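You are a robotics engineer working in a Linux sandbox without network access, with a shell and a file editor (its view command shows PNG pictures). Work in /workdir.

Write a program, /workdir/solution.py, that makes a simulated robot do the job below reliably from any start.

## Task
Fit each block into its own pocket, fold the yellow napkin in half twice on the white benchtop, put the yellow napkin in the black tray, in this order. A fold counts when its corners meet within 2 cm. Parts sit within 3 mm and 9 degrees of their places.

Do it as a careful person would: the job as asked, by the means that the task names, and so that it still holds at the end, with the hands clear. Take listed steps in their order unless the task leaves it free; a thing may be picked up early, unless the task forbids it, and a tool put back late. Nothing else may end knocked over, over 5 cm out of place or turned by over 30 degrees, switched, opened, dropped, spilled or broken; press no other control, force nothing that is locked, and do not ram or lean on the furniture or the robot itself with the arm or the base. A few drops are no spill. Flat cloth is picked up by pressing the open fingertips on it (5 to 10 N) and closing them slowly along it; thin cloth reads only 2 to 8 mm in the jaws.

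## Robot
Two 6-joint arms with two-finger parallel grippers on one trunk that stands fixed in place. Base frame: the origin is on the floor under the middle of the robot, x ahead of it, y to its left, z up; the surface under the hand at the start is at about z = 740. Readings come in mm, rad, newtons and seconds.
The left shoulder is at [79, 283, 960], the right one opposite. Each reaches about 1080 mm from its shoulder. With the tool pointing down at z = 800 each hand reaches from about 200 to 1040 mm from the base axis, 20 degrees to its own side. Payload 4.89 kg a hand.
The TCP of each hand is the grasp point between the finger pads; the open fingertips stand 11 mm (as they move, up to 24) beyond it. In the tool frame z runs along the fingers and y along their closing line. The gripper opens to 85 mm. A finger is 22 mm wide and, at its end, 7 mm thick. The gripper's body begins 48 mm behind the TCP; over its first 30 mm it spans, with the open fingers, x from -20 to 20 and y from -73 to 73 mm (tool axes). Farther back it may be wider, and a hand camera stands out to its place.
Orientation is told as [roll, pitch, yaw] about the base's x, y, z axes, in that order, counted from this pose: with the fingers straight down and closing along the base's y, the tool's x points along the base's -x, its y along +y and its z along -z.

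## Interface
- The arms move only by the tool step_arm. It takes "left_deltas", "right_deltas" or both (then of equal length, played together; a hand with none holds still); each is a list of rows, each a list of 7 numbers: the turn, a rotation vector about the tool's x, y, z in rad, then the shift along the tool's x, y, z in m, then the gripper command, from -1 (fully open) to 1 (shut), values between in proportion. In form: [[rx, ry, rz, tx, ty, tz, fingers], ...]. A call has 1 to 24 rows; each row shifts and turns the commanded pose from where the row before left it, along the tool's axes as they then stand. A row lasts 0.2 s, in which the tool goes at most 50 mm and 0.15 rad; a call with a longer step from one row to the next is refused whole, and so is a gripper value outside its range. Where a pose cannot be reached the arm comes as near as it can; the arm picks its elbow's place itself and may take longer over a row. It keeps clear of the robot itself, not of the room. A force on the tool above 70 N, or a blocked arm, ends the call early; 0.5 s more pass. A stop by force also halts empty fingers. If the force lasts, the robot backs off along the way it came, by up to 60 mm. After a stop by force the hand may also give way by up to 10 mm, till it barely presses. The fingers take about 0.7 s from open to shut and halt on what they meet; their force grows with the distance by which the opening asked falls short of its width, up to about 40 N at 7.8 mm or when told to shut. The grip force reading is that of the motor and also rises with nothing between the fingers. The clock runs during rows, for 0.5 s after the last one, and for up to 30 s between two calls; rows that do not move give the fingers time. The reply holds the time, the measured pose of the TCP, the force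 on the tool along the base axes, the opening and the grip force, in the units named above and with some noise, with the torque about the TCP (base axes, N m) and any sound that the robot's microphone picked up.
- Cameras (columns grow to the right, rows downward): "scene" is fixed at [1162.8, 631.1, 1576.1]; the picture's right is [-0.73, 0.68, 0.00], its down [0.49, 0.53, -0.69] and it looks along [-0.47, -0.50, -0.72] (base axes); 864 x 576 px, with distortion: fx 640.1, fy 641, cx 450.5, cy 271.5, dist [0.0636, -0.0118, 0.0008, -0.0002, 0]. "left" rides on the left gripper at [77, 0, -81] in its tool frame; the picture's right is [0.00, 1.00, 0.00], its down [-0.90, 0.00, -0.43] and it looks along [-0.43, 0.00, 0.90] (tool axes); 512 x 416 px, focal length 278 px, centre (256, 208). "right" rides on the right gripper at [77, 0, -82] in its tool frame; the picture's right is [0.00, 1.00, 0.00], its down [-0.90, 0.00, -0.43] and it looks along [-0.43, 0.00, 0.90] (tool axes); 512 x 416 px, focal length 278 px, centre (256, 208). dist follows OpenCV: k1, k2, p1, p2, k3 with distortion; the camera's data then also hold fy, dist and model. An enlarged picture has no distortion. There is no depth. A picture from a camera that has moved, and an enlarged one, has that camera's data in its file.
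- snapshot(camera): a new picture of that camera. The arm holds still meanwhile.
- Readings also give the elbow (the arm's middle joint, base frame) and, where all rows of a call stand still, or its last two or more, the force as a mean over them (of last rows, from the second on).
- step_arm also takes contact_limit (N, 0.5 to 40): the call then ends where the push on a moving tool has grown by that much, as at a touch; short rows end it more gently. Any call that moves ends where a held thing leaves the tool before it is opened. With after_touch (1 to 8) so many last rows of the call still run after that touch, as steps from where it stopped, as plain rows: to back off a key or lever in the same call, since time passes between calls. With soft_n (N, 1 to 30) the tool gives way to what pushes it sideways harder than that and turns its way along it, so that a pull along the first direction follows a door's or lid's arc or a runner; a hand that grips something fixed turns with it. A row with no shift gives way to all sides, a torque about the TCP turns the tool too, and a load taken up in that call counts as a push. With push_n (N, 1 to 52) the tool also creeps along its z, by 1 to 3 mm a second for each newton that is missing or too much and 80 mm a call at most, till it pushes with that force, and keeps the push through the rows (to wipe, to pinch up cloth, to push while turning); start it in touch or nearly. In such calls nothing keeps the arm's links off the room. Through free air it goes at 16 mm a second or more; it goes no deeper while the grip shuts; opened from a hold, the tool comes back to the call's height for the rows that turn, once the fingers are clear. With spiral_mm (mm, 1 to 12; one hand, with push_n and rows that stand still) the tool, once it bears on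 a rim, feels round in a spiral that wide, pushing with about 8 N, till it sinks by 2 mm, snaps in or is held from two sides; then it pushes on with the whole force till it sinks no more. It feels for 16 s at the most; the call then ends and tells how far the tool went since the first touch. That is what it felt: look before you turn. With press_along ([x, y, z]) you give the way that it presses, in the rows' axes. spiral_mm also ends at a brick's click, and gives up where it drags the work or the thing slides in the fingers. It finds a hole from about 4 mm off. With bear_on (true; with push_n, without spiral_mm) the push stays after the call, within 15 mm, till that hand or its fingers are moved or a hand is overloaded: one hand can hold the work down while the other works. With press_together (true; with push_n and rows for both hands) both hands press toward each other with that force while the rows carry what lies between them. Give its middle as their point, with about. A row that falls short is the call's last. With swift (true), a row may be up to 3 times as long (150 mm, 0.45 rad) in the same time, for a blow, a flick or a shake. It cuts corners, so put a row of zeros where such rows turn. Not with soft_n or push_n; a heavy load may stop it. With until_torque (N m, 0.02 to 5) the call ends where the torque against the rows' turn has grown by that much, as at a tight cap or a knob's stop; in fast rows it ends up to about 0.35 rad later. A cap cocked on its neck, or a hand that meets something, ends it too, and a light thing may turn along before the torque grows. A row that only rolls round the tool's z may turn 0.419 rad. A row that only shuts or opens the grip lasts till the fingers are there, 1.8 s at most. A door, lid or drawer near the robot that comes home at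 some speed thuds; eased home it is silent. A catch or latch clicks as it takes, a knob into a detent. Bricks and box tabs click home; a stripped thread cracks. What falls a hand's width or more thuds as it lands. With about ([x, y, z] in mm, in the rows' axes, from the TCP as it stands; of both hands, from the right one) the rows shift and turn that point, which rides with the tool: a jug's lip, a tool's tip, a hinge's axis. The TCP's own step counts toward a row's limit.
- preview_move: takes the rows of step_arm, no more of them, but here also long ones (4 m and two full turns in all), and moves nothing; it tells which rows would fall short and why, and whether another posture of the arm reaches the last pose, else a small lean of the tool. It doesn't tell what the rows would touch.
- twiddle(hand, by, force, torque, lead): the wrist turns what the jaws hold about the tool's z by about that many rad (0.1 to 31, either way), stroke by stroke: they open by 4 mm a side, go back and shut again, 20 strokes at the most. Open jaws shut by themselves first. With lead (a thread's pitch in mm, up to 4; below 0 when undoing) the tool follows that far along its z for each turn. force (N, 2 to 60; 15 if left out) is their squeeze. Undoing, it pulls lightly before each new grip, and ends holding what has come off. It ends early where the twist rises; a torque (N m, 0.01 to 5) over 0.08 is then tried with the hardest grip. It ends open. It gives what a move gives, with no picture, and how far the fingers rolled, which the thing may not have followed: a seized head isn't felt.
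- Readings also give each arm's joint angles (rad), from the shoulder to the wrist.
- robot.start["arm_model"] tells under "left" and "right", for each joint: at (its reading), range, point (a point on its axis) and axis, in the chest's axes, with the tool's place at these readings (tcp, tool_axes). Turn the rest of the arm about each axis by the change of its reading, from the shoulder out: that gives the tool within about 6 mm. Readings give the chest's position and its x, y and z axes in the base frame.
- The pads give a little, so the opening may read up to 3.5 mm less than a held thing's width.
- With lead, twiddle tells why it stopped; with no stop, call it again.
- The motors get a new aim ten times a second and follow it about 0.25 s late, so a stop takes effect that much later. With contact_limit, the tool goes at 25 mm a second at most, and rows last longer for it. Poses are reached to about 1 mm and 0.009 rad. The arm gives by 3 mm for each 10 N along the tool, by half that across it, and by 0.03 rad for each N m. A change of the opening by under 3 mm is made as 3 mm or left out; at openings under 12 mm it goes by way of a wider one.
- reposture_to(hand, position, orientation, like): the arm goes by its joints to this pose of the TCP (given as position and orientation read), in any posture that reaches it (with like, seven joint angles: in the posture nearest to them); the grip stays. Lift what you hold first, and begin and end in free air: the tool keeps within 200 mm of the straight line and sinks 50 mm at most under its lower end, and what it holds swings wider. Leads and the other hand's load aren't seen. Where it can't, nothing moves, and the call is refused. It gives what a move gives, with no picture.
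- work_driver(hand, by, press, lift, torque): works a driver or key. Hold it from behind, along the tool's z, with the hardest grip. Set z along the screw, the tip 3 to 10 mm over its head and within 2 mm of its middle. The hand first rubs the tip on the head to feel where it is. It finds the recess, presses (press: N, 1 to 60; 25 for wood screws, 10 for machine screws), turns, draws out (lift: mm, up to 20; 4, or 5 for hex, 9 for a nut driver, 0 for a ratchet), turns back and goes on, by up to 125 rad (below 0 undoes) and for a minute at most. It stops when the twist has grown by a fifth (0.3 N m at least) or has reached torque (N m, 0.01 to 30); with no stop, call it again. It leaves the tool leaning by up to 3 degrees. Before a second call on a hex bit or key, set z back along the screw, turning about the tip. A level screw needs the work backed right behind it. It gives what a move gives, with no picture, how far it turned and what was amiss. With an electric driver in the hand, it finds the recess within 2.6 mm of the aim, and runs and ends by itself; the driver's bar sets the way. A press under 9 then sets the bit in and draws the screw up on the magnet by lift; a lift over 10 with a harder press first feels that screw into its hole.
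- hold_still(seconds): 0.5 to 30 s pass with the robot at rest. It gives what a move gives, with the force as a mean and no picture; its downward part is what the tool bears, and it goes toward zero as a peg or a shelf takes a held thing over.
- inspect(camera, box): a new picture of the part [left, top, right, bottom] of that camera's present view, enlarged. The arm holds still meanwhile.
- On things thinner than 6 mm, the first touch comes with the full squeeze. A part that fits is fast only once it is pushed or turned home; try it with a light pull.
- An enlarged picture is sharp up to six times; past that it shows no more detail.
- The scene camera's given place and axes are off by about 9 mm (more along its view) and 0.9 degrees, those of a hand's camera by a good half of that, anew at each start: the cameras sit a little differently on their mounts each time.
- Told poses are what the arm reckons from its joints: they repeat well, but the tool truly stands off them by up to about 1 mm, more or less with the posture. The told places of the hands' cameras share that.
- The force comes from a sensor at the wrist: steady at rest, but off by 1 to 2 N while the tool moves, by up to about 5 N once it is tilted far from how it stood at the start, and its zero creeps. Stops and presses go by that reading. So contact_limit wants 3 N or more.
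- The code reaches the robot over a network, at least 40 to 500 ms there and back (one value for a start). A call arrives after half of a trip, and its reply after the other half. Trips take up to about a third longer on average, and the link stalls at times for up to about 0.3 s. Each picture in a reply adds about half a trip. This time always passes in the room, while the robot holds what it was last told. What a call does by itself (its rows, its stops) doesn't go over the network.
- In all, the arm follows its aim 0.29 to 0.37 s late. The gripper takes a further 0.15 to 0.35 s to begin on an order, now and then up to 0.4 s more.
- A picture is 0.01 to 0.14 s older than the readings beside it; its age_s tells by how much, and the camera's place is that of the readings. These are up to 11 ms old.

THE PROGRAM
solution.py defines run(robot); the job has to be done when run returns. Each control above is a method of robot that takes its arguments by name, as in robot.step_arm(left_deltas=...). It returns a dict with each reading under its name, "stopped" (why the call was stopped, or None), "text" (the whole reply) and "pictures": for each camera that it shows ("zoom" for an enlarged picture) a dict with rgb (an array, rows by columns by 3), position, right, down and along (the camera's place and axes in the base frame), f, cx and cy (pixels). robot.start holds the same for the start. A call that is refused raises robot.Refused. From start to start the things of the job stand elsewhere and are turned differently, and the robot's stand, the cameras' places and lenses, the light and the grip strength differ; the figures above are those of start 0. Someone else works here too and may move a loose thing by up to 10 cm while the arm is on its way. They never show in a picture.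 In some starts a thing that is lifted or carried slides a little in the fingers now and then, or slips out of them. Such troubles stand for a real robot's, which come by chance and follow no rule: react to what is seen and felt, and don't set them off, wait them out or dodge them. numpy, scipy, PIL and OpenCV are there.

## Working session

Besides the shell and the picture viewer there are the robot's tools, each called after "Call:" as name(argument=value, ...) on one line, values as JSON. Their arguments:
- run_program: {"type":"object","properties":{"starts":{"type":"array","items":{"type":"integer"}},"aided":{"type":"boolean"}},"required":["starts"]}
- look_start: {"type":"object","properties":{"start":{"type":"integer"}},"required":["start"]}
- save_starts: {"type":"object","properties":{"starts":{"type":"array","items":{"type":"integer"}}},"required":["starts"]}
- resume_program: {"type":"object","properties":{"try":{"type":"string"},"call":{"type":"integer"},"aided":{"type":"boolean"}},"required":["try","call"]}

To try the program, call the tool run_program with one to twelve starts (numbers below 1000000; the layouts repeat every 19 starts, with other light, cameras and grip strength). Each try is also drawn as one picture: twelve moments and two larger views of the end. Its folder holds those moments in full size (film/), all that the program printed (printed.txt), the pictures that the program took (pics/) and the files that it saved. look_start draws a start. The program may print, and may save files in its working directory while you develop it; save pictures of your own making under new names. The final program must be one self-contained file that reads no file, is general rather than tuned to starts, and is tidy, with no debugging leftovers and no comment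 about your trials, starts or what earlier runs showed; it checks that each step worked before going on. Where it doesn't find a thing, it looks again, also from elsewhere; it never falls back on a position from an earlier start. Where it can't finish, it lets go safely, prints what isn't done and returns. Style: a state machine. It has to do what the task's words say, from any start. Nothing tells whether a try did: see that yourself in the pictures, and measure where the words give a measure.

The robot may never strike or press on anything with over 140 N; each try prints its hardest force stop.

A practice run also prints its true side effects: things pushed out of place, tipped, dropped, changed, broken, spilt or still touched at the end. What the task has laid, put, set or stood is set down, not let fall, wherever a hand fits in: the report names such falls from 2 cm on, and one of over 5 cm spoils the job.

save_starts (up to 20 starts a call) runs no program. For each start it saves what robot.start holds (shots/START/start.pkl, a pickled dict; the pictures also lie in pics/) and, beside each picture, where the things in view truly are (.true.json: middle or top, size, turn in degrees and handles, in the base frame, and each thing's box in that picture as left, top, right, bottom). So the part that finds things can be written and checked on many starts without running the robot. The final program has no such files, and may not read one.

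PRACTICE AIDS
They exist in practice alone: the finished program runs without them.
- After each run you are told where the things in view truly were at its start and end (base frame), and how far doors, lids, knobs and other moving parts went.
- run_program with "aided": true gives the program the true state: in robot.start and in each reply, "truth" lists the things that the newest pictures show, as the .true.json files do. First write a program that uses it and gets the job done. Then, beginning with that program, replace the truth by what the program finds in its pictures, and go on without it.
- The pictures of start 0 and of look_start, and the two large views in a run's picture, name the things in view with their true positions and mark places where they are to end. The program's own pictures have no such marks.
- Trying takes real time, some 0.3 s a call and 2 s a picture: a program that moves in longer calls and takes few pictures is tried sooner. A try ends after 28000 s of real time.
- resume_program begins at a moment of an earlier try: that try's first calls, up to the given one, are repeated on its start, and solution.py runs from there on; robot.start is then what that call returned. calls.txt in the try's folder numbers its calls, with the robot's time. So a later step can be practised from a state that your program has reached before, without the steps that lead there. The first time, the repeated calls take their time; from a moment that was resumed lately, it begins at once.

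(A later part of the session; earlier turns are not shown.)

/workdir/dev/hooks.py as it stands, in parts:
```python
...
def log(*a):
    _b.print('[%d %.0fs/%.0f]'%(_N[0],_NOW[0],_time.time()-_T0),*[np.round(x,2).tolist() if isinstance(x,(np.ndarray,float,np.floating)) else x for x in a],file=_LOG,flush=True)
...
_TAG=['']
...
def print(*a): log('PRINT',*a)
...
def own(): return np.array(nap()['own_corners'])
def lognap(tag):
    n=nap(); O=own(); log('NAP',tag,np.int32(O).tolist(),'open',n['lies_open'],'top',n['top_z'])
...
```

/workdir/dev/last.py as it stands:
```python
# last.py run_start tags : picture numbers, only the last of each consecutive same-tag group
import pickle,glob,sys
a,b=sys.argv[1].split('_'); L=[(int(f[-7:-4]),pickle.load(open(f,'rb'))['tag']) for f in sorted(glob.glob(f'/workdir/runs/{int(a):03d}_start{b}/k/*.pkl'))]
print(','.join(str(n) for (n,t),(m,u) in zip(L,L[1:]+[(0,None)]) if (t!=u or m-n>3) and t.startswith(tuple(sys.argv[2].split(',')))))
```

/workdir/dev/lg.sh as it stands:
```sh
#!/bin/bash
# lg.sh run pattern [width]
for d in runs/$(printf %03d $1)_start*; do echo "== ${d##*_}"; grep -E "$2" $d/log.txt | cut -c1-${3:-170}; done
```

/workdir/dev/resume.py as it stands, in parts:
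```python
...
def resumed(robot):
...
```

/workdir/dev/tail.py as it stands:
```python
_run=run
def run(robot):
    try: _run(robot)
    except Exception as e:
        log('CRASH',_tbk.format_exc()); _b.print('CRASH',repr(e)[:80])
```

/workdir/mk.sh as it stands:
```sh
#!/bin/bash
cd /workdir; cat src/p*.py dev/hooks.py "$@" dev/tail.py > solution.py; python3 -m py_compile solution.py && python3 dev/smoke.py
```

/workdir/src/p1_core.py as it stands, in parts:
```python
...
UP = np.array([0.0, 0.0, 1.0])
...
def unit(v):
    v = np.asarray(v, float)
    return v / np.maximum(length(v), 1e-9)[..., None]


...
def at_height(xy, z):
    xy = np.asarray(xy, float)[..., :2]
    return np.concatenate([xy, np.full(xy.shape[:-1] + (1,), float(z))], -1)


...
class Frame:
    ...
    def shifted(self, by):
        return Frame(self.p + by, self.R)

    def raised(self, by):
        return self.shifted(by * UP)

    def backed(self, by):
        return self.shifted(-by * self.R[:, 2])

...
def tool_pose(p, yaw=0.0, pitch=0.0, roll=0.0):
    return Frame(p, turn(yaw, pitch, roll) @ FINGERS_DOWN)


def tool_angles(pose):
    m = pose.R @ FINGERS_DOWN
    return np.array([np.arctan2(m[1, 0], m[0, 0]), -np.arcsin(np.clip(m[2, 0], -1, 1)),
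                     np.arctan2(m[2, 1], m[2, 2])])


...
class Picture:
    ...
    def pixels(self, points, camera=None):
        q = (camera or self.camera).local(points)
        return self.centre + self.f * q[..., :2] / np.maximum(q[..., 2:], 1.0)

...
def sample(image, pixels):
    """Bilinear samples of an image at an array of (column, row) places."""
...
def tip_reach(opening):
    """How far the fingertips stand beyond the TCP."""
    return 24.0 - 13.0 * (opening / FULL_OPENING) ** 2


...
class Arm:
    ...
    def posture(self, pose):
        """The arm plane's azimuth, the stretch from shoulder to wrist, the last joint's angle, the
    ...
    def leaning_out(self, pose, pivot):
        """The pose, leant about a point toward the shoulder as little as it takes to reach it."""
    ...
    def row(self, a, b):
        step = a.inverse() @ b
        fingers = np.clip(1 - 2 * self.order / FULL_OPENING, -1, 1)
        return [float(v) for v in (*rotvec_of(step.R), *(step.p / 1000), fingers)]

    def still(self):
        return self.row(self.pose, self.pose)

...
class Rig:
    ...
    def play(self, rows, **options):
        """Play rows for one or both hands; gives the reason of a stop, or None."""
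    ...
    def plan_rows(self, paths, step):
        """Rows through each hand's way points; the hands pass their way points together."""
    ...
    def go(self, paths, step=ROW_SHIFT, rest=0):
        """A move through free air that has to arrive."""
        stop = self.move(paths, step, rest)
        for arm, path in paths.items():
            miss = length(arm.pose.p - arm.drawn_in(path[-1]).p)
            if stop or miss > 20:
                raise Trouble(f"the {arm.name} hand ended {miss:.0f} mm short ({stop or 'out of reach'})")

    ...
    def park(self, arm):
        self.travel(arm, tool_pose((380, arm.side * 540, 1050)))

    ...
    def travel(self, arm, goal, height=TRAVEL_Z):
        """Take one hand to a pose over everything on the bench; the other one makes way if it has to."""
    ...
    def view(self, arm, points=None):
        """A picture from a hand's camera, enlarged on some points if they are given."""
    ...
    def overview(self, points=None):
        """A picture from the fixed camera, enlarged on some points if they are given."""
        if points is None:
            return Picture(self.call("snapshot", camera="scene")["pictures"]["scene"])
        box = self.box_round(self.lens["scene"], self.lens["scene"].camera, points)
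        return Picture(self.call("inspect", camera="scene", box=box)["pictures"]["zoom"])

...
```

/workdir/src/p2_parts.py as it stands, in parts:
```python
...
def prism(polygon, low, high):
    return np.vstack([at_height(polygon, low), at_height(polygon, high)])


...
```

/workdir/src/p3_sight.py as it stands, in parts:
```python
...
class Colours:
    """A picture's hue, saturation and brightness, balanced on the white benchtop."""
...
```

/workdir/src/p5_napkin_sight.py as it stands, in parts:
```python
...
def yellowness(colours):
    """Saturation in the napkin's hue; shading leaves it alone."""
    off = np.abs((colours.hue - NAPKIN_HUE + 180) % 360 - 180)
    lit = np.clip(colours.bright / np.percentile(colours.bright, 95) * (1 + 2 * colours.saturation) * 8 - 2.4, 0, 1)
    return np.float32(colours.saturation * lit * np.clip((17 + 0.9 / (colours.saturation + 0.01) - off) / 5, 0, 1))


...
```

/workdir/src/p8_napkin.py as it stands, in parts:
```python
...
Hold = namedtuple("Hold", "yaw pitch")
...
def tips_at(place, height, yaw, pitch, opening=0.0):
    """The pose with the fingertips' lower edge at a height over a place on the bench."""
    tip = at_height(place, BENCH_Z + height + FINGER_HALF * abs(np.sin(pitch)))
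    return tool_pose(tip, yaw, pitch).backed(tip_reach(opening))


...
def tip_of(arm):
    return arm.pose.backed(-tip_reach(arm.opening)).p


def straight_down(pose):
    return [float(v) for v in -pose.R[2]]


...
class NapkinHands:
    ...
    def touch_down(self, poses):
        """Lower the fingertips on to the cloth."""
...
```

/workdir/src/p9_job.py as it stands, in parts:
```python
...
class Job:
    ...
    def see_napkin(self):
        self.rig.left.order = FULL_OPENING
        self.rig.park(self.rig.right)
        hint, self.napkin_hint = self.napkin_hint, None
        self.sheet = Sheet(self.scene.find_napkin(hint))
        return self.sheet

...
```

View /workdir/v/a.png

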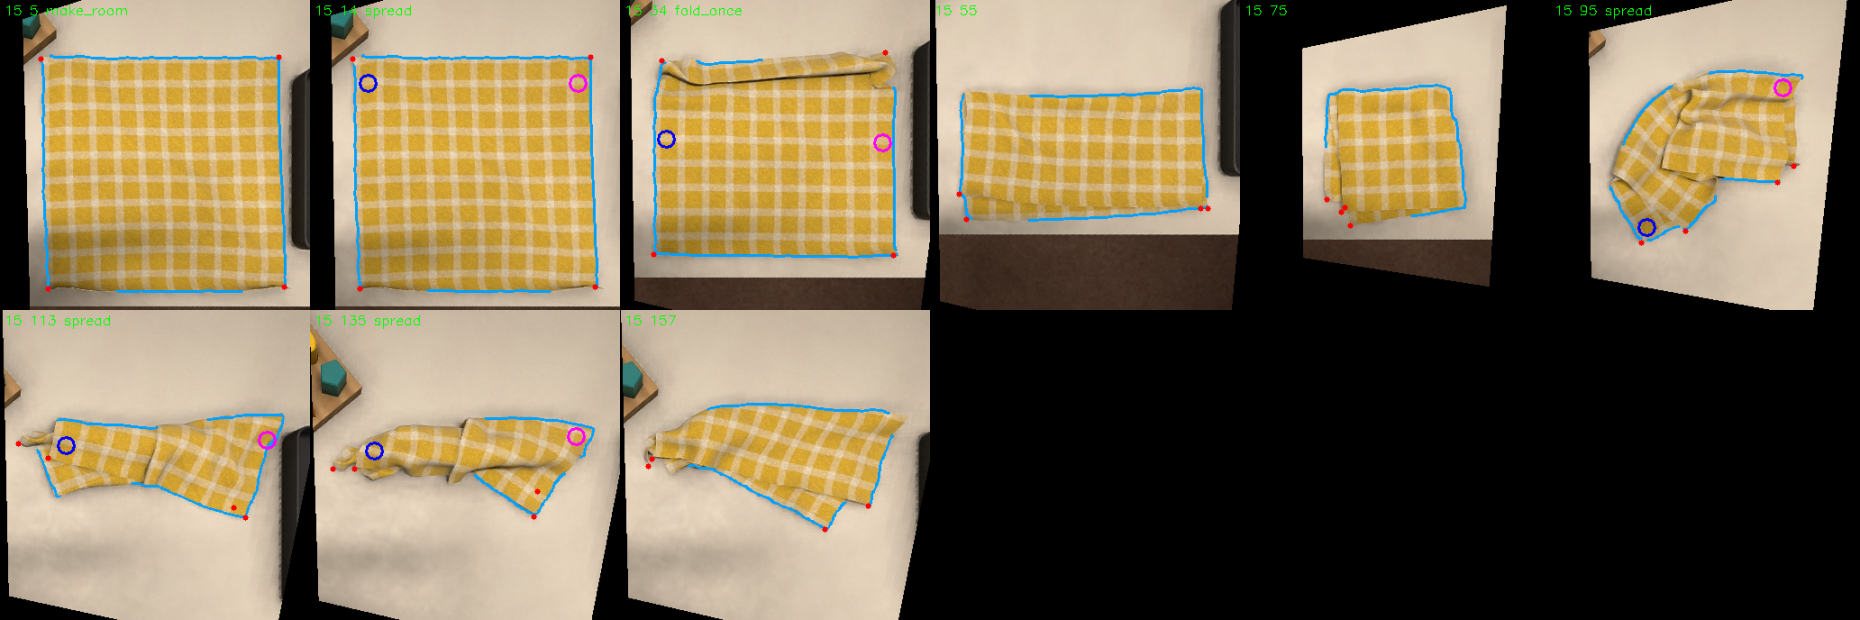

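```bash
cd /workdir && grep -E '^\[(3[4-9]|4[0-9]|5[6-9]|6[0-9]) ' runs/027_start15/log.txt | grep -vE 'pic |CLOTH|LACKS|STATE' | cut -c1-215;  python3 dev/sh.py 4 450 27_15 h_,p_,s_
```

```text
[34 576s/124] NAP look_at_napkin [[872, -55, 743], [604, -44, 750], [602, -377, 751], [884, -365, 741]] open 0.83 top 766.0
[34 576s/124] PINCH line -0.02 cost 0.58 ('l', [764.0, -61.0], [0.0, -0.38], 'corner at 108') ('r', [759.0, -362.0], [3.14, -0.0], 'corner at 125')
[35 581s/127]   step_arm 14  l p[765.2, -53.3, 832.0] a[-1.59, -0.379, 0.002] f[-1.7, 0.4, 1.1] w50.3 r p[758.5, -363.0, 828.3] a[1.552, -0.0, 0.007] f[-0.3, -0.6, 0.2] w50.3
[36 582s/128]   step_arm 2  l p[764.1, -53.9, 797.2] a[-1.59, -0.379, 0.002] f[-1.0, 0.3, 1.1] w50.3 r p[759.3, -362.3, 794.3] a[1.56, 0.005, -0.005] f[0.0, -0.6, 0.5] w50.3
[37 585s/130]   step_arm 9 {'contact_limit': 4} l p[764.7, -53.6, 764.8] a[-1.59, -0.379, 0.002] f[-1.4, 0.7, 2.2] w50.3 stopped in row 9 (left hand): the force on the tool changed by as much as was asked; the comma
[38 593s/146]   step_arm 9 {'push_n': 7.0, 'press_along': [0.3709204694129827, -0.0, 0.9286646355765102]} l p[764.3, -53.1, 770.2] a[-1.585, -0.379, -0.002] f[-2.1, 0.7, 7.4] w1.9
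[39 595s/151]   step_arm 9 {'contact_limit': 4} r p[759.9, -362.2, 762.8] a[1.56, 0.003, -0.004] f[-0.7, -0.8, 0.7] w50.3 stopped in row 9 (right hand): the force on the tool changed by as much as was asked; the com
[40 604s/175]   step_arm 9 {'push_n': 7.0, 'press_along': [-0.0, -0.0, 1.0]} r p[759.5, -362.3, 765.7] a[1.552, -0.003, -0.005] f[-0.2, -0.0, 7.2] w2.2
[40 604s/175] PINCHED [1.9, 2.2]
[43 607s/189]   step_arm 11  l p[763.9, -52.6, 960.9] a[-1.583, -0.377, -0.002] f[-1.2, 0.8, 0.2] w1.9 r p[760.1, -361.8, 955.3] a[1.56, 0.003, 0.007] f[-0.2, -0.7, 0.1] w2.2
[44 610s/200]   step_arm 12  l p[527.9, -58.3, 960.6] a[-1.573, -0.382, 0.004] f[-1.1, 0.5, 0.3] w1.9 r p[527.7, -367.9, 958.2] a[1.569, -0.002, -0.005] f[0.2, -0.5, -0.3] w2.2
[45 610s/202] NAP h_fold_once [[532, -51, 771], [518, -40, 804], [519, -375, 784], [528, -381, 786]] open 0.1 top 950.0
[46 616s/220]   step_arm 24  l p[743.6, -59.2, 791.9] a[-1.405, -0.347, -0.478] f[-0.6, -0.6, 0.8] w1.9 r p[744.6, -368.8, 788.8] a[1.571, -0.0, 0.45] f[-1.0, 0.2, 0.2] w2.2
[47 617s/224]   step_arm 3  l p[766.3, -59.3, 775.5] a[-1.405, -0.347, -0.478] f[-0.6, -1.1, 0.7] w1.9 r p[767.1, -368.2, 772.9] a[1.571, -0.0, 0.45] f[-0.3, -0.8, -0.2] w2.2
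[48 619s/229]   step_arm 2  l p[766.3, -59.2, 775.4] a[-1.405, -0.339, -0.48] f[-0.8, -0.7, 0.8] w21.8 r p[767.0, -368.2, 772.8] a[1.571, -0.0, 0.45] f[-0.6, -0.7, -0.1] w22.6
[49 621s/232]   step_arm 6  l p[778.2, -50.1, 881.9] a[-1.403, -0.339, -0.478] f[-0.6, -0.4, 0.3] w21.8 r p[792.3, -368.4, 878.6] a[1.571, -0.0, 0.449] f[-0.8, -0.2, -0.4] w22.6
[56 630s/242] PINCH line 1.55 cost 0.68 ('l', [606.0, -210.0], [0.0, -0.38], 'corner at 159') ('r', [749.0, -213.0], [6.28, 0.3], 'corner at 211')
[57 636s/245]   step_arm 14  l p[598.9, -208.6, 831.7] a[-0.016, -0.377, 0.005] f[-0.7, 1.2, 0.9] w49.6 r p[755.7, -214.3, 831.8] a[-0.021, 0.299, -0.005] f[0.1, -0.6, 0.1] w50.0
[58 637s/246]   step_arm 2  l p[597.9, -209.4, 796.9] a[-0.023, -0.38, -0.004] f[-0.5, 1.1, 0.3] w49.6 r p[755.6, -212.3, 796.6] a[-0.019, 0.299, -0.005] f[-0.1, -0.6, -0.1] w50.0
[59 639s/249]   step_arm 9 {'contact_limit': 4} l p[598.6, -209.9, 764.8] a[-0.014, -0.388, -0.002] f[-0.9, 1.6, 1.3] w49.6 stopped in row 9 (left hand): the force on the tool changed by as much as was asked; the co
[60 647s/269]   step_arm 9 {'push_n': 7.0, 'press_along': [0.3709204694129827, -0.0, 0.9286646355765102]} l p[598.8, -210.0, 766.8] a[-0.016, -0.388, 0.0] f[-0.9, 0.5, 7.0] w3.3
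[61 649s/274]   step_arm 9 {'contact_limit': 4} r p[755.6, -212.0, 764.6] a[-0.019, 0.297, -0.003] f[-0.5, -1.3, 2.1] w50.3 stopped in row 9 (right hand): the force on the tool changed by as much as was asked; the c
[62 657s/297]   step_arm 9 {'push_n': 7.0, 'press_along': [-0.29552020666133955, -0.0, 0.955336489125606]} r p[755.8, -212.1, 767.7] a[-0.019, 0.305, 0.002] f[-0.8, -0.6, 7.2] w3.0
[62 657s/297] PINCHED [3.3, 3.0]
[65 661s/311]   step_arm 11  l p[598.6, -210.2, 961.2] a[-0.017, -0.386, 0.002] f[-0.7, 2.0, -0.6] w3.3 r p[755.3, -211.8, 957.6] a[-0.012, 0.292, -0.004] f[-0.5, -0.7, -0.5] w2.2
[66 664s/326]   step_arm 12  l p[527.7, -138.7, 961.9] a[-1.567, -0.382, -0.005] f[-1.2, 0.4, 0.3] w3.0 r p[527.7, -295.0, 961.6] a[-1.574, 0.302, -0.005] f[-0.2, 0.1, 0.1] w2.2
[67 664s/328] NAP h_fold_twice [[529, -130, 800], [540, -154, 791], [516, -155, 786], [523, -163, 766]] open 0.08 top 959.0
[68 670s/355]   step_arm 24  l p[742.5, -138.0, 792.2] a[-1.419, -0.381, -0.421] f[-0.7, -0.2, 0.7] w3.0 r p[744.1, -295.2, 792.3] a[-1.704, 0.272, -0.466] f[-0.8, -0.5, 0.2] w2.2
[69 671s/360]   step_arm 3  l p[764.6, -137.6, 776.3] a[-1.431, -0.391, -0.388] f[-0.5, -0.6, 1.2] w3.0 r p[766.7, -295.7, 776.9] a[-1.704, 0.272, -0.466] f[-0.8, 0.2, 1.8] w2.2
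```

View /workdir/v/a.png

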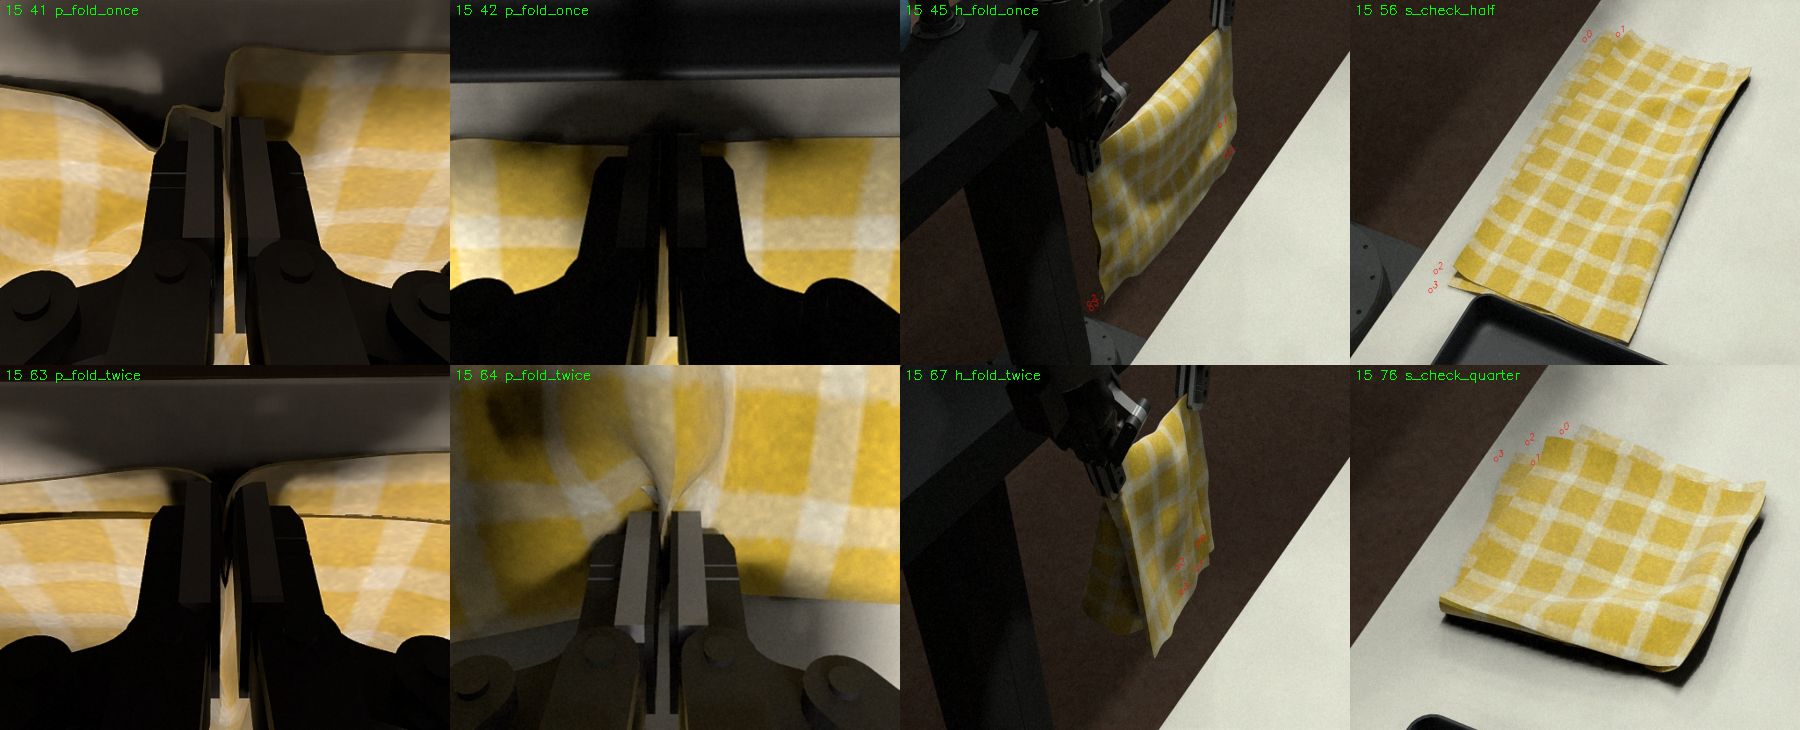

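```bash
cd /workdir; sed -n '266,272p;326,333p' runs/027_start15/calls.txt; cat > dev/x4.py <<'EOF'
def nudge(job,arm,at,by,force,pitch=0.0):
    H=job.napkin_hands; rig=job.rig; at=np.array(at,float); before=own()
    pose=tips_at(at,2,arm.posture(tool_pose(at_height(at,760))).azimuth,0); pose=arm.leaning_out(pose,at_height(at,742))
    arm.order=0; rig.travel(arm,pose.raised(25)); H.holds={arm:None}; H.touch_down({arm:pose})
    rows=rig.plan_rows({arm:[arm.pose.shifted(at_height(by,0))]},4)[arm]
    rig.play({arm:[arm.still()]*2+rows+[arm.still()]},push_n=force,press_along=straight_down(pose))
    rig.go({arm:[arm.pose.raised(12),arm.pose.raised(80)]},step=(6,35)); H.holds={}
    _TAG[0]='n'; rig.overview(prism(np.array([[580,-400],[800,-400],[800,-20],[580,-20.]]),740,770))
    log('NUDGE',at,by,force,'moved',np.int32(np.round(own()-before)).tolist())
def run(robot):
    job=resumed(robot); L,R=job.rig.arms; job.scene.tray=job.scene.tray.shifted((0,-35,0)); lognap('start')
    nudge(job,L,own()[1,:2]+(30,-35),(-22,-7),4)
    nudge(job,R,own()[2,:2]+(30,30),(8,0),4)
    nudge(job,R,own()[2,:2]+(30,30),(0,-8),4)
    nudge(job,L,own()[1,:2]+(30,-30),(12,0),3)
    nudge(job,L,own()[1,:2]+(30,-30),(-12,0),7)
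    nudge(job,R,(own()[1,:2]+own()[2,:2])/2+(22,0),(12,0),4)
    lognap('end'); _TAG[0]='look'; job.see_napkin()
EOF
./mk.sh dev/resume.py dev/x4.py
```

```text
266 493.9 s snapshot
267 494.3 s inspect
268 495.4 s hold_still
269 495.5 s snapshot
270 495.6 s snapshot
271 495.7 s snapshot
272 497.4 s step_arm
326 630.9 s inspect
327 631.1 s inspect
328 635.6 s step_arm
329 636.8 s step_arm
330 639.2 s step_arm
331 646.9 s step_arm
332 649.3 s step_arm
333 657.3 s step_arm
CRASH Trouble('the fingertips came to rest -8 mm over the bench')
4)
    ~~~~~^^^^^^^^^^^^^^^^^^^^^^^^^^^^^^^^^^^^^^^
  File "/workdir/solution.py", line 2378, in nudge
    arm.order=0; rig.travel(arm,pose.raised(25)); H.holds={arm:None}; H.touch_down({arm:pose})
                                                                      ~~~~~~~~~~~~^^^^^^^^^^^^
  File "/workdir/solution.py", line 1831, in touch_down
    raise Trouble(f"the fingertips came to rest {height:.0f} mm over the bench")
<run_path>.Trouble: the fingertips came to rest -8 mm over the bench
```

Call:
resume_program(try="027_start15", call=327, aided=true)

```text
start 15: the program ran to its end; ended at 691 s after 39 calls; force stops 0; side effects: none; picture: runs/028_start15/film.png
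truly, at the start (base frame, mm): block board middle [955.0, 77.0, 750.0], turned 40.0 degrees; square block middle [925.0, 253.0, 761.0], turned 166.0 degrees; round block middle [708.0, 32.0, 761.0], turned -103.0 degrees; hexagonal block middle [652.0, -49.0, 761.0], turned -45.0 degrees; triangular block middle [817.0, 362.0, 761.0], turned 133.0 degrees; oblong block middle [677.0, 112.0, 761.0], turned -30.0 degrees; half-round block middle [810.0, 13.0, 761.0], turned -86.0 degrees; pentagonal block middle [741.0, 303.0, 761.0], turned 18.0 degrees; oval block middle [792.0, 108.0, 761.0], turned -159.0 degrees; trapezoid block middle [647.0, 395.0, 761.0], turned -75.0 degrees; yellow napkin middle [818.0, -199.0, 760.0], its own corners [[808.0, -108.0, 741.0], [742.0, -179.0, 741.0], [819.0, -292.0, 741.0], [905.0, -139.0, 741.0]], 27% lying open; white benchtop top [925.0, -150.0, 740.0], turned -90.0 degrees; kit tray top [770.0, -485.0, 744.0], turned -90.0 degrees; black tray middle [770.0, -485.0, 755.0], turned -90.0 degrees
truly, at the end (base frame, mm): block board middle [955.0, 77.0, 750.0], turned 40.0 degrees; square block middle [877.0, 84.0, 768.0], turned 129.0 degrees; round block middle [919.0, 119.0, 768.0], turned -95.0 degrees; hexagonal block middle [962.0, 155.0, 768.0], turned -21.0 degrees; triangular block middle [910.0, 37.0, 768.0], turned 160.0 degrees; oblong block middle [955.0, 77.0, 768.0], turned 39.0 degrees; half-round block middle [997.0, 114.0, 768.0], turned 40.0 degrees; pentagonal block middle [948.0, 0.0, 768.0], turned -33.0 degrees; oval block middle [990.0, 34.0, 768.0], turned -141.0 degrees; trapezoid block middle [1034.0, 69.0, 768.0], turned 40.0 degrees; yellow napkin middle [680.0, -217.0, 743.0], its own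 corners [[572.0, -72.0, 741.0], [602.0, -57.0, 751.0], [620.0, -383.0, 751.0], [620.0, -393.0, 741.0]], 51% lying open; white benchtop top [925.0, -150.0, 740.0], turned -90.0 degrees; kit tray top [771.0, -520.0, 744.0], turned -90.0 degrees
```

```bash
cd /workdir && dev/lg.sh 28 'NUDGE|NAP|push_n' 220; python3 dev/sh.py 4 450 28_15 n,$(python3 dev/last.py 28_15 look) x
```

```text
== start15
[0 0s/243] NAP start [[592, -51, 741], [627, -41, 750], [608, -376, 751], [608, -386, 741]] open 0.52 top 757.0
[3 642s/258]   step_arm 9 {'push_n': 4, 'press_along': [-0.0, -0.0, 1.0]} l p[635.7, -82.6, 765.5] a[-0.519, -0.002, -0.003] f[0.9, 1.3, 4.4] w0.0
[5 644s/262] NUDGE [657.0, -76.0] (-22, -7) 4 moved [[-20, -12, 0], [-25, -8, 0], [2, -2, 0], [2, -2, 0]]
[8 651s/274]   step_arm 5 {'push_n': 4, 'press_along': [-0.0, -0.0, 1.0]} r p[649.0, -348.8, 766.0] a[-0.108, -0.0, 0.0] f[-1.6, -0.8, 4.7] w0.0
[10 653s/278] NUDGE [640.0, -348.0] (8, 0) 4 moved [[0, 0, 0], [0, 0, 0], [8, -3, -1], [9, -2, 0]]
[13 659s/290]   step_arm 5 {'push_n': 4, 'press_along': [-0.0, -0.0, 1.0]} r p[648.6, -359.3, 766.0] a[-0.115, -0.0, 0.002] f[-0.2, 0.6, 2.7] w0.0
[15 660s/295] NUDGE [648.0, -351.0] (0, -8) 4 moved [[-1, -3, 0], [-1, -3, 0], [0, -7, 1], [0, -7, 0]]
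[18 666s/309]   step_arm 6 {'push_n': 3, 'press_along': [-0.0, -0.0, 1.0]} l p[643.3, -82.2, 765.7] a[-0.538, -0.003, -0.005] f[-1.1, 0.1, 2.2] w0.0
[20 668s/314] NUDGE [631.0, -82.0] (12, 0) 3 moved [[11, 3, 0], [11, 1, -1], [-1, 2, 0], [-2, 1, 0]]
[23 674s/330]   step_arm 6 {'push_n': 7, 'press_along': [-0.0, -0.0, 1.0]} l p[630.7, -81.2, 765.6] a[-0.538, 0.003, 0.002] f[1.8, 0.2, 6.0] w0.0
[25 676s/337] NUDGE [642.0, -81.0] (-12, 0) 7 moved [[-12, -4, 0], [-12, -2, 2], [0, 0, 0], [1, 0, 0]]
[28 682s/347]   step_arm 6 {'push_n': 4, 'press_along': [-0.0, -0.0, 1.0]} r p[642.5, -219.4, 766.0] a[0.117, 0.002, 0.0] f[-1.7, -0.8, 4.7] w0.0
[30 684s/351] NUDGE [630.5, -219.5] (12, 0) 4 moved [[2, -5, 0], [2, -4, 0], [3, 3, 0], [2, 3, 0]]
[30 684s/351] NAP end [[572, -72, 741], [602, -57, 751], [620, -383, 751], [620, -393, 741]] open 0.51 top 757.0
[35 691s/358] NAP look [[572, -72, 741], [602, -57, 751], [620, -383, 751], [620, -393, 741]] open 0.51 top 757.0
```

View /workdir/v/a.png

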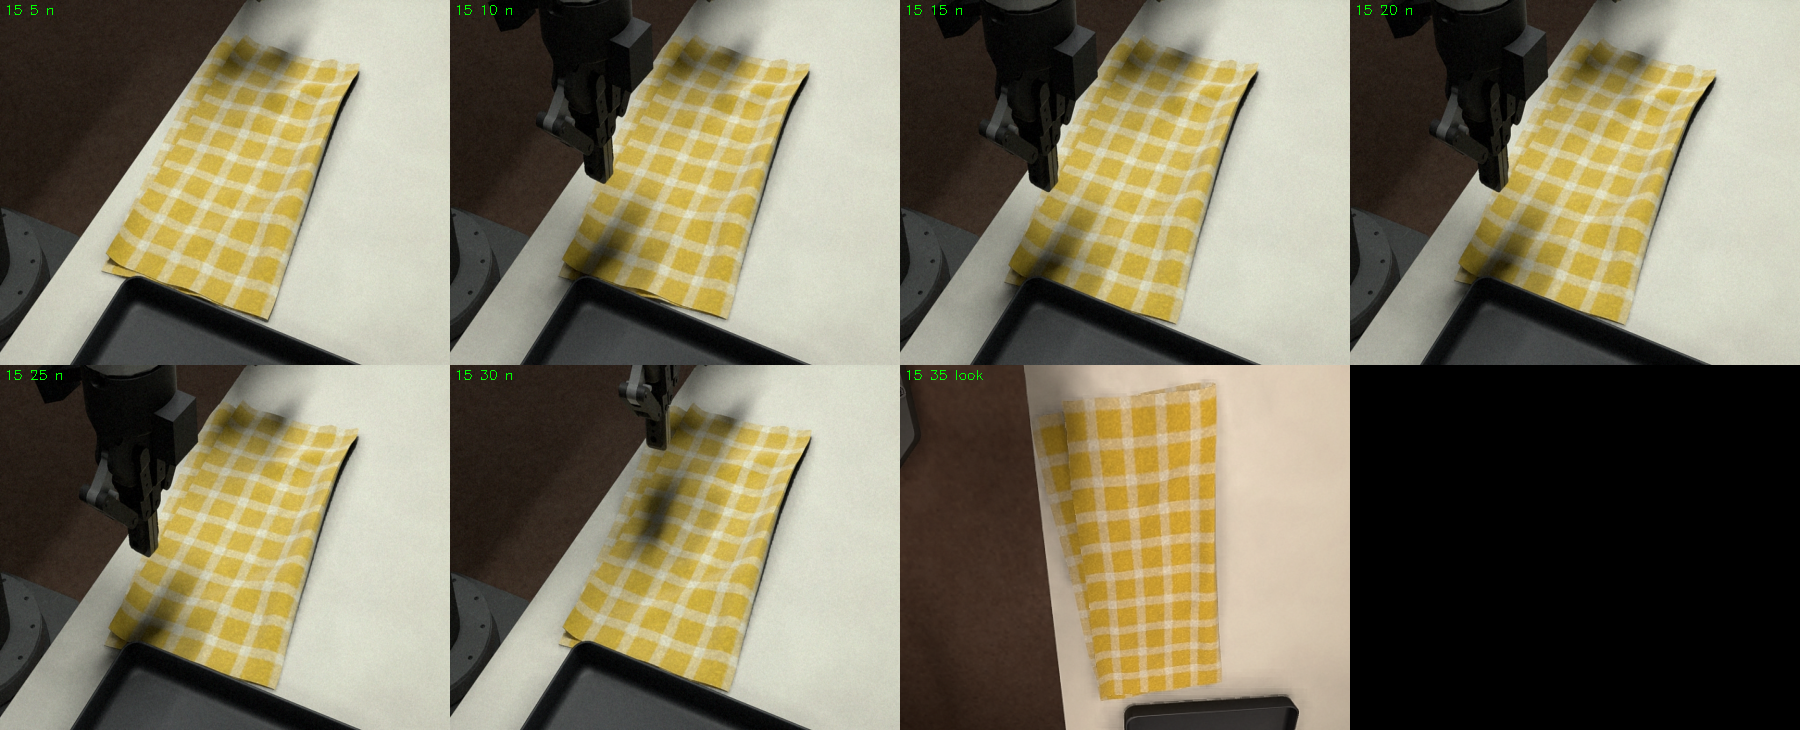

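```bash
cd /workdir; cat > dev/x5.py <<'EOF'
def tq(job,arm):
    r=job.rig.reply; return round(float(np.array(r[arm.name+'_ft_torque'])@arm.pose.R[:,0]),3)
def profile(job,arm,tip,side):
    p=job.rig.view(arm); C=Colours(p,job.scene.tints[arm.name]); Y=yellowness(C)
    y=at_height(unit(arm.pose.R[:2,1]),0); x=np.cross(y,UP)
    d=np.arange(0,68,0.5); pts=tip+(side*(45+d))[:,None,None]*y+np.linspace(-17,17,18)[None,:,None]*x
    return p,Y,y,x
def phases(job,arm,tip):
    p=job.rig.view(arm); C=Colours(p,job.scene.tints[arm.name]); Y=yellowness(C); out=[]
    y=at_height(unit(arm.pose.R[:2,1]),0); x=at_height(unit(arm.pose.R[:2,0]),0)
    for side in (1,-1):
        d=42+np.arange(0,68,0.5); pts=tip+(side*d)[:,None,None]*y+np.linspace(0,34,18)[None,:,None]*x
        v=sample(Y,p.pixels(pts)).mean(1); z=((v-v.mean())*np.exp(-2j*np.pi*d/34)).mean(); out.append(np.angle(z)/2/np.pi*34)
    return np.array(out)
def ptrial(job,arm,at,yaw,roll,force,opening=50,pitch=0.0,soft=None):
    H=job.napkin_hands; rig=job.rig; at=np.array(at,float)
    pose=tool_pose(at_height(at,740+11*abs(np.sin(pitch))),yaw,pitch,roll).backed(tip_reach(opening))
    arm.order=opening; rig.travel(arm,pose.raised(25)); z0=tq(job,arm); H.holds={arm:Hold(0,0)}; H.touch_down({arm:pose})
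    opt=dict(push_n=force,press_along=straight_down(pose)); 
    if soft: opt['soft_n']=soft
    rig.play({arm:[arm.still()]*4},**opt); t=[tq(job,arm)-z0]; r=[tool_angles(arm.pose)[2]]; f=[arm.force[2]]
    tip=at_height(tip_of(arm),741); _TAG[0]='a'; a=phases(job,arm,tip)
    orders=(*np.arange(opening,12.4,-6.25),0)
    for part in (orders[:3],orders[3:6],orders[6:]):
        rows=[]
        for arm.order in part: rows.append(arm.still())
        if rows: rig.play({arm:rows},**opt); t.append(tq(job,arm)-z0); r.append(tool_angles(arm.pose)[2])
    _TAG[0]='b'; b=phases(job,arm,tip); w=arm.opening
    log('PT',arm.name[0],at.tolist(),'yaw',yaw,'roll',roll,'F',force,'soft',soft,'| tq',np.round(t,2).tolist(),'rolls',np.int32(np.round(np.array(r)*1000)).tolist(),'moved +y,-y',np.round((b-a+4)%34-4,1).tolist(),'w',w)
    rows=[]; o=(3,*np.arange(13,opening+1,6.25))
    for before,arm.order in zip(o,o[1:]): rows+=[arm.row(arm.pose,arm.pose.raised(tip_reach(arm.order)-tip_reach(before))),arm.still()]
    rig.play({arm:rows},push_n=force,press_along=straight_down(pose)); rig.go({arm:[arm.pose.raised(25)]},step=10); H.holds={}
def run(robot):
    job=resumed(robot); L,R=job.rig.arms; job.rig.park(L); h=np.pi/2
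    for v in [((760,-333),-h,0,7),((690,-300),-h,0.012,7),((830,-300),-h,-0.012,7),((760,-230),-h,0.03,7),((690,-200),-h,0,12),((830,-200),-h,0.012,12),((760,-140),-h,0.03,7,50,0.0,2),((700,-110),-h,-0.03,7),((830,-110),-h,0,7,32)]:
        try: ptrial(job,R,*v)
        except Trouble as e: print(e); job.rig.go({R:[R.pose.raised(30)]})
    _TAG[0]='look'; job.see_napkin()
EOF
./mk.sh dev/resume.py dev/x5.py | tail -1
```

```text
smoke ok
```

Call:
resume_program(try="009_start15", call=267, aided=true)

```text
start 15: the program ran to its end; ended at 697 s after 100 calls; force stops 0; side effects: none; picture: runs/029_start15/film.png
truly, at the start (base frame, mm): block board middle [955.0, 77.0, 750.0], turned 40.0 degrees; square block middle [925.0, 253.0, 761.0], turned 166.0 degrees; round block middle [708.0, 32.0, 761.0], turned -103.0 degrees; hexagonal block middle [652.0, -49.0, 761.0], turned -45.0 degrees; triangular block middle [817.0, 362.0, 761.0], turned 133.0 degrees; oblong block middle [677.0, 112.0, 761.0], turned -30.0 degrees; half-round block middle [810.0, 13.0, 761.0], turned -86.0 degrees; pentagonal block middle [741.0, 303.0, 761.0], turned 18.0 degrees; oval block middle [792.0, 108.0, 761.0], turned -159.0 degrees; trapezoid block middle [647.0, 395.0, 761.0], turned -75.0 degrees; yellow napkin middle [818.0, -199.0, 760.0], its own corners [[808.0, -108.0, 741.0], [742.0, -179.0, 741.0], [819.0, -292.0, 741.0], [905.0, -139.0, 741.0]], 27% lying open; white benchtop top [925.0, -150.0, 740.0], turned -90.0 degrees; kit tray top [770.0, -485.0, 744.0], turned -90.0 degrees; black tray middle [770.0, -485.0, 755.0], turned -90.0 degrees
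truly, at the end (base frame, mm): block board middle [955.0, 77.0, 750.0], turned 40.0 degrees; square block middle [877.0, 84.0, 768.0], turned 129.0 degrees; round block middle [919.0, 119.0, 768.0], turned -95.0 degrees; hexagonal block middle [962.0, 155.0, 768.0], turned -21.0 degrees; triangular block middle [910.0, 37.0, 768.0], turned 160.0 degrees; oblong block middle [955.0, 77.0, 768.0], turned 39.0 degrees; half-round block middle [997.0, 114.0, 768.0], turned 40.0 degrees; pentagonal block middle [948.0, 0.0, 768.0], turned -33.0 degrees; oval block middle [990.0, 34.0, 768.0], turned -141.0 degrees; trapezoid block middle [1034.0, 69.0, 768.0], turned 40.0 degrees; yellow napkin middle [754.0, -192.0, 743.0], its own corners [[892.0, -19.0, 745.0], [590.0, -43.0, 754.0], [616.0, -367.0, 756.0], [924.0, -334.0, 741.0]], 90% lying open; white benchtop top [925.0, -150.0, 740.0], turned -90.0 degrees; kit tray top [770.0, -485.0, 744.0], turned -90.0 degrees
```

```bash
cd /workdir && dev/lg.sh 29 'PT |PRINT|CRASH' 260; cat dev/x5.py; wc -l src/*.py
```

```text
== start15
[9 515s/29] PT r [760.0, -333.0] yaw -1.57 roll 0 F 7 soft None | tq [0.11, 0.13, 0.1, 0.12] rolls [0, 2, 4, 5] moved +y,-y [19.6, 20.0] w 11.5
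[19 533s/62] PT r [690.0, -300.0] yaw -1.57 roll 0.01 F 7 soft None | tq [0.12, 0.21, 0.08, 0.06] rolls [4, 7, 9, 7] moved +y,-y [12.4, 12.5] w 1.9
[29 551s/95] PT r [830.0, -300.0] yaw -1.57 roll -0.01 F 7 soft None | tq [-0.16, -0.21, -0.03, -0.02] rolls [-3, -2, -5, -9] moved +y,-y [6.2, 19.8] w 3.0
[39 569s/136] PT r [760.0, -230.0] yaw -1.57 roll 0.03 F 7 soft None | tq [0.17, 0.22, 0.13, 0.06] rolls [29, 30, 26, 33] moved +y,-y [3.6, 17.1] w 1.5
[49 592s/195] PT r [690.0, -200.0] yaw -1.57 roll 0 F 12 soft None | tq [0.28, 0.18, 0.22, 0.07] rolls [0, 2, 3, 3] moved +y,-y [21.3, 7.1] w 2.2
[59 618s/246] PT r [830.0, -200.0] yaw -1.57 roll 0.01 F 12 soft None | tq [0.37, 0.41, 0.22, 0.06] rolls [7, 7, 7, 14] moved +y,-y [5.2, 22.3] w 1.9
[61 624s/262] PRINT the right hand ended 7 mm short (stopped in row 3 (right hand): the held thing left the tool; the commanded pose is now the measured one)
[70 637s/294] PT r [760.0, -140.0] yaw -1.57 roll 0.03 F 7 soft 2 | tq [0.25, 0.26, 0.1, 0.08] rolls [28, 9, 5, 5] moved +y,-y [16.8, 22.8] w 1.9
[80 661s/352] PT r [700.0, -110.0] yaw -1.57 roll -0.03 F 7 soft None | tq [-0.15, -0.2, -0.17, -0.03] rolls [-17, -16, -19, -25] moved +y,-y [23.6, 27.4] w 1.9
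[89 682s/395] PT r [830.0, -110.0] yaw -1.57 roll 0 F 7 soft None | tq [-0.02, 0.06, -0.02] rolls [0, 3, 0] moved +y,-y [1.3, 0.9] w 1.9
def tq(job,arm):
    r=job.rig.reply; return round(float(np.array(r[arm.name+'_ft_torque'])@arm.pose.R[:,0]),3)
def profile(job,arm,tip,side):
    p=job.rig.view(arm); C=Colours(p,job.scene.tints[arm.name]); Y=yellowness(C)
    y=at_height(unit(arm.pose.R[:2,1]),0); x=np.cross(y,UP)
    d=np.arange(0,68,0.5); pts=tip+(side*(45+d))[:,None,None]*y+np.linspace(-17,17,18)[None,:,None]*x
    return p,Y,y,x
def phases(job,arm,tip):
    p=job.rig.view(arm); C=Colours(p,job.scene.tints[arm.name]); Y=yellowness(C); out=[]
    y=at_height(unit(arm.pose.R[:2,1]),0); x=at_height(unit(arm.pose.R[:2,0]),0)
    for side in (1,-1):
        d=42+np.arange(0,68,0.5); pts=tip+(side*d)[:,None,None]*y+np.linspace(0,34,18)[None,:,None]*x
        v=sample(Y,p.pixels(pts)).mean(1); z=((v-v.mean())*np.exp(-2j*np.pi*d/34)).mean(); out.append(np.angle(z)/2/np.pi*34)
    return np.array(out)
def ptrial(job,arm,at,yaw,roll,force,opening=50,pitch=0.0,soft=None):
    H=job.napkin_hands; rig=job.rig; at=np.array(at,float)
    pose=tool_pose(at_height(at,740+11*abs(np.sin(pitch))),yaw,pitch,roll).backed(tip_reach(opening))
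    arm.order=opening; rig.travel(arm,pose.raised(25)); z0=tq(job,arm); H.holds={arm:Hold(0,0)}; H.touch_down({arm:pose})
    opt=dict(push_n=force,press_along=straight_down(pose)); 
    if soft: opt['soft_n']=soft
    rig.play({arm:[arm.still()]*4},**opt); t=[tq(job,arm)-z0]; r=[tool_angles(arm.pose)[2]]; f=[arm.force[2]]
    tip=at_height(tip_of(arm),741); _TAG[0]='a'; a=phases(job,arm,tip)
    orders=(*np.arange(opening,12.4,-6.25),0)
    for part in (orders[:3],orders[3:6],orders[6:]):
        rows=[]
        for arm.order in part: rows.append(arm.still())
        if rows: rig.play({arm:rows},**opt); t.append(tq(job,arm)-z0); r.append(tool_angles(arm.pose)[2])
    _TAG[0]='b'; b=phases(job,arm,tip); w=arm.opening
    log('PT',arm.name[0],at.tolist(),'yaw',yaw,'roll',roll,'F',force,'soft',soft,'| tq',np.round(t,2).tolist(),'rolls',np.int32(np.round(np.array(r)*1000)).tolist(),'moved +y,-y',np.round((b-a+4)%34-4,1).tolist(),'w',w)
    rows=[]; o=(3,*np.arange(13,opening+1,6.25))
    for before,arm.order in zip(o,o[1:]): rows+=[arm.row(arm.pose,arm.pose.raised(tip_reach(arm.order)-tip_reach(before))),arm.still()]
    rig.play({arm:rows},push_n=force,press_along=straight_down(pose)); rig.go({arm:[arm.pose.raised(25)]},step=10); H.holds={}
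def run(robot):
    job=resumed(robot); L,R=job.rig.arms; job.rig.park(L); h=np.pi/2
    for v in [((760,-333),-h,0,7),((690,-300),-h,0.012,7),((830,-300),-h,-0.012,7),((760,-230),-h,0.03,7),((690,-200),-h,0,12),((830,-200),-h,0.012,12),((760,-140),-h,0.03,7,50,0.0,2),((700,-110),-h,-0.03,7),((830,-110),-h,0,7,32)]:
        try: ptrial(job,R,*v)
        except Trouble as e: print(e); job.rig.go({R:[R.pose.raised(30)]})
    _TAG[0]='look'; job.see_napkin()
   484 src/p1_core.py
    78 src/p2_parts.py
   350 src/p3_sight.py
   103 src/p4_grips.py
   266 src/p5_napkin_sight.py
   193 src/p6_survey.py
   178 src/p7_blocks.py
   397 src/p8_napkin.py
   198 src/p9_job.py
  2247 total
```

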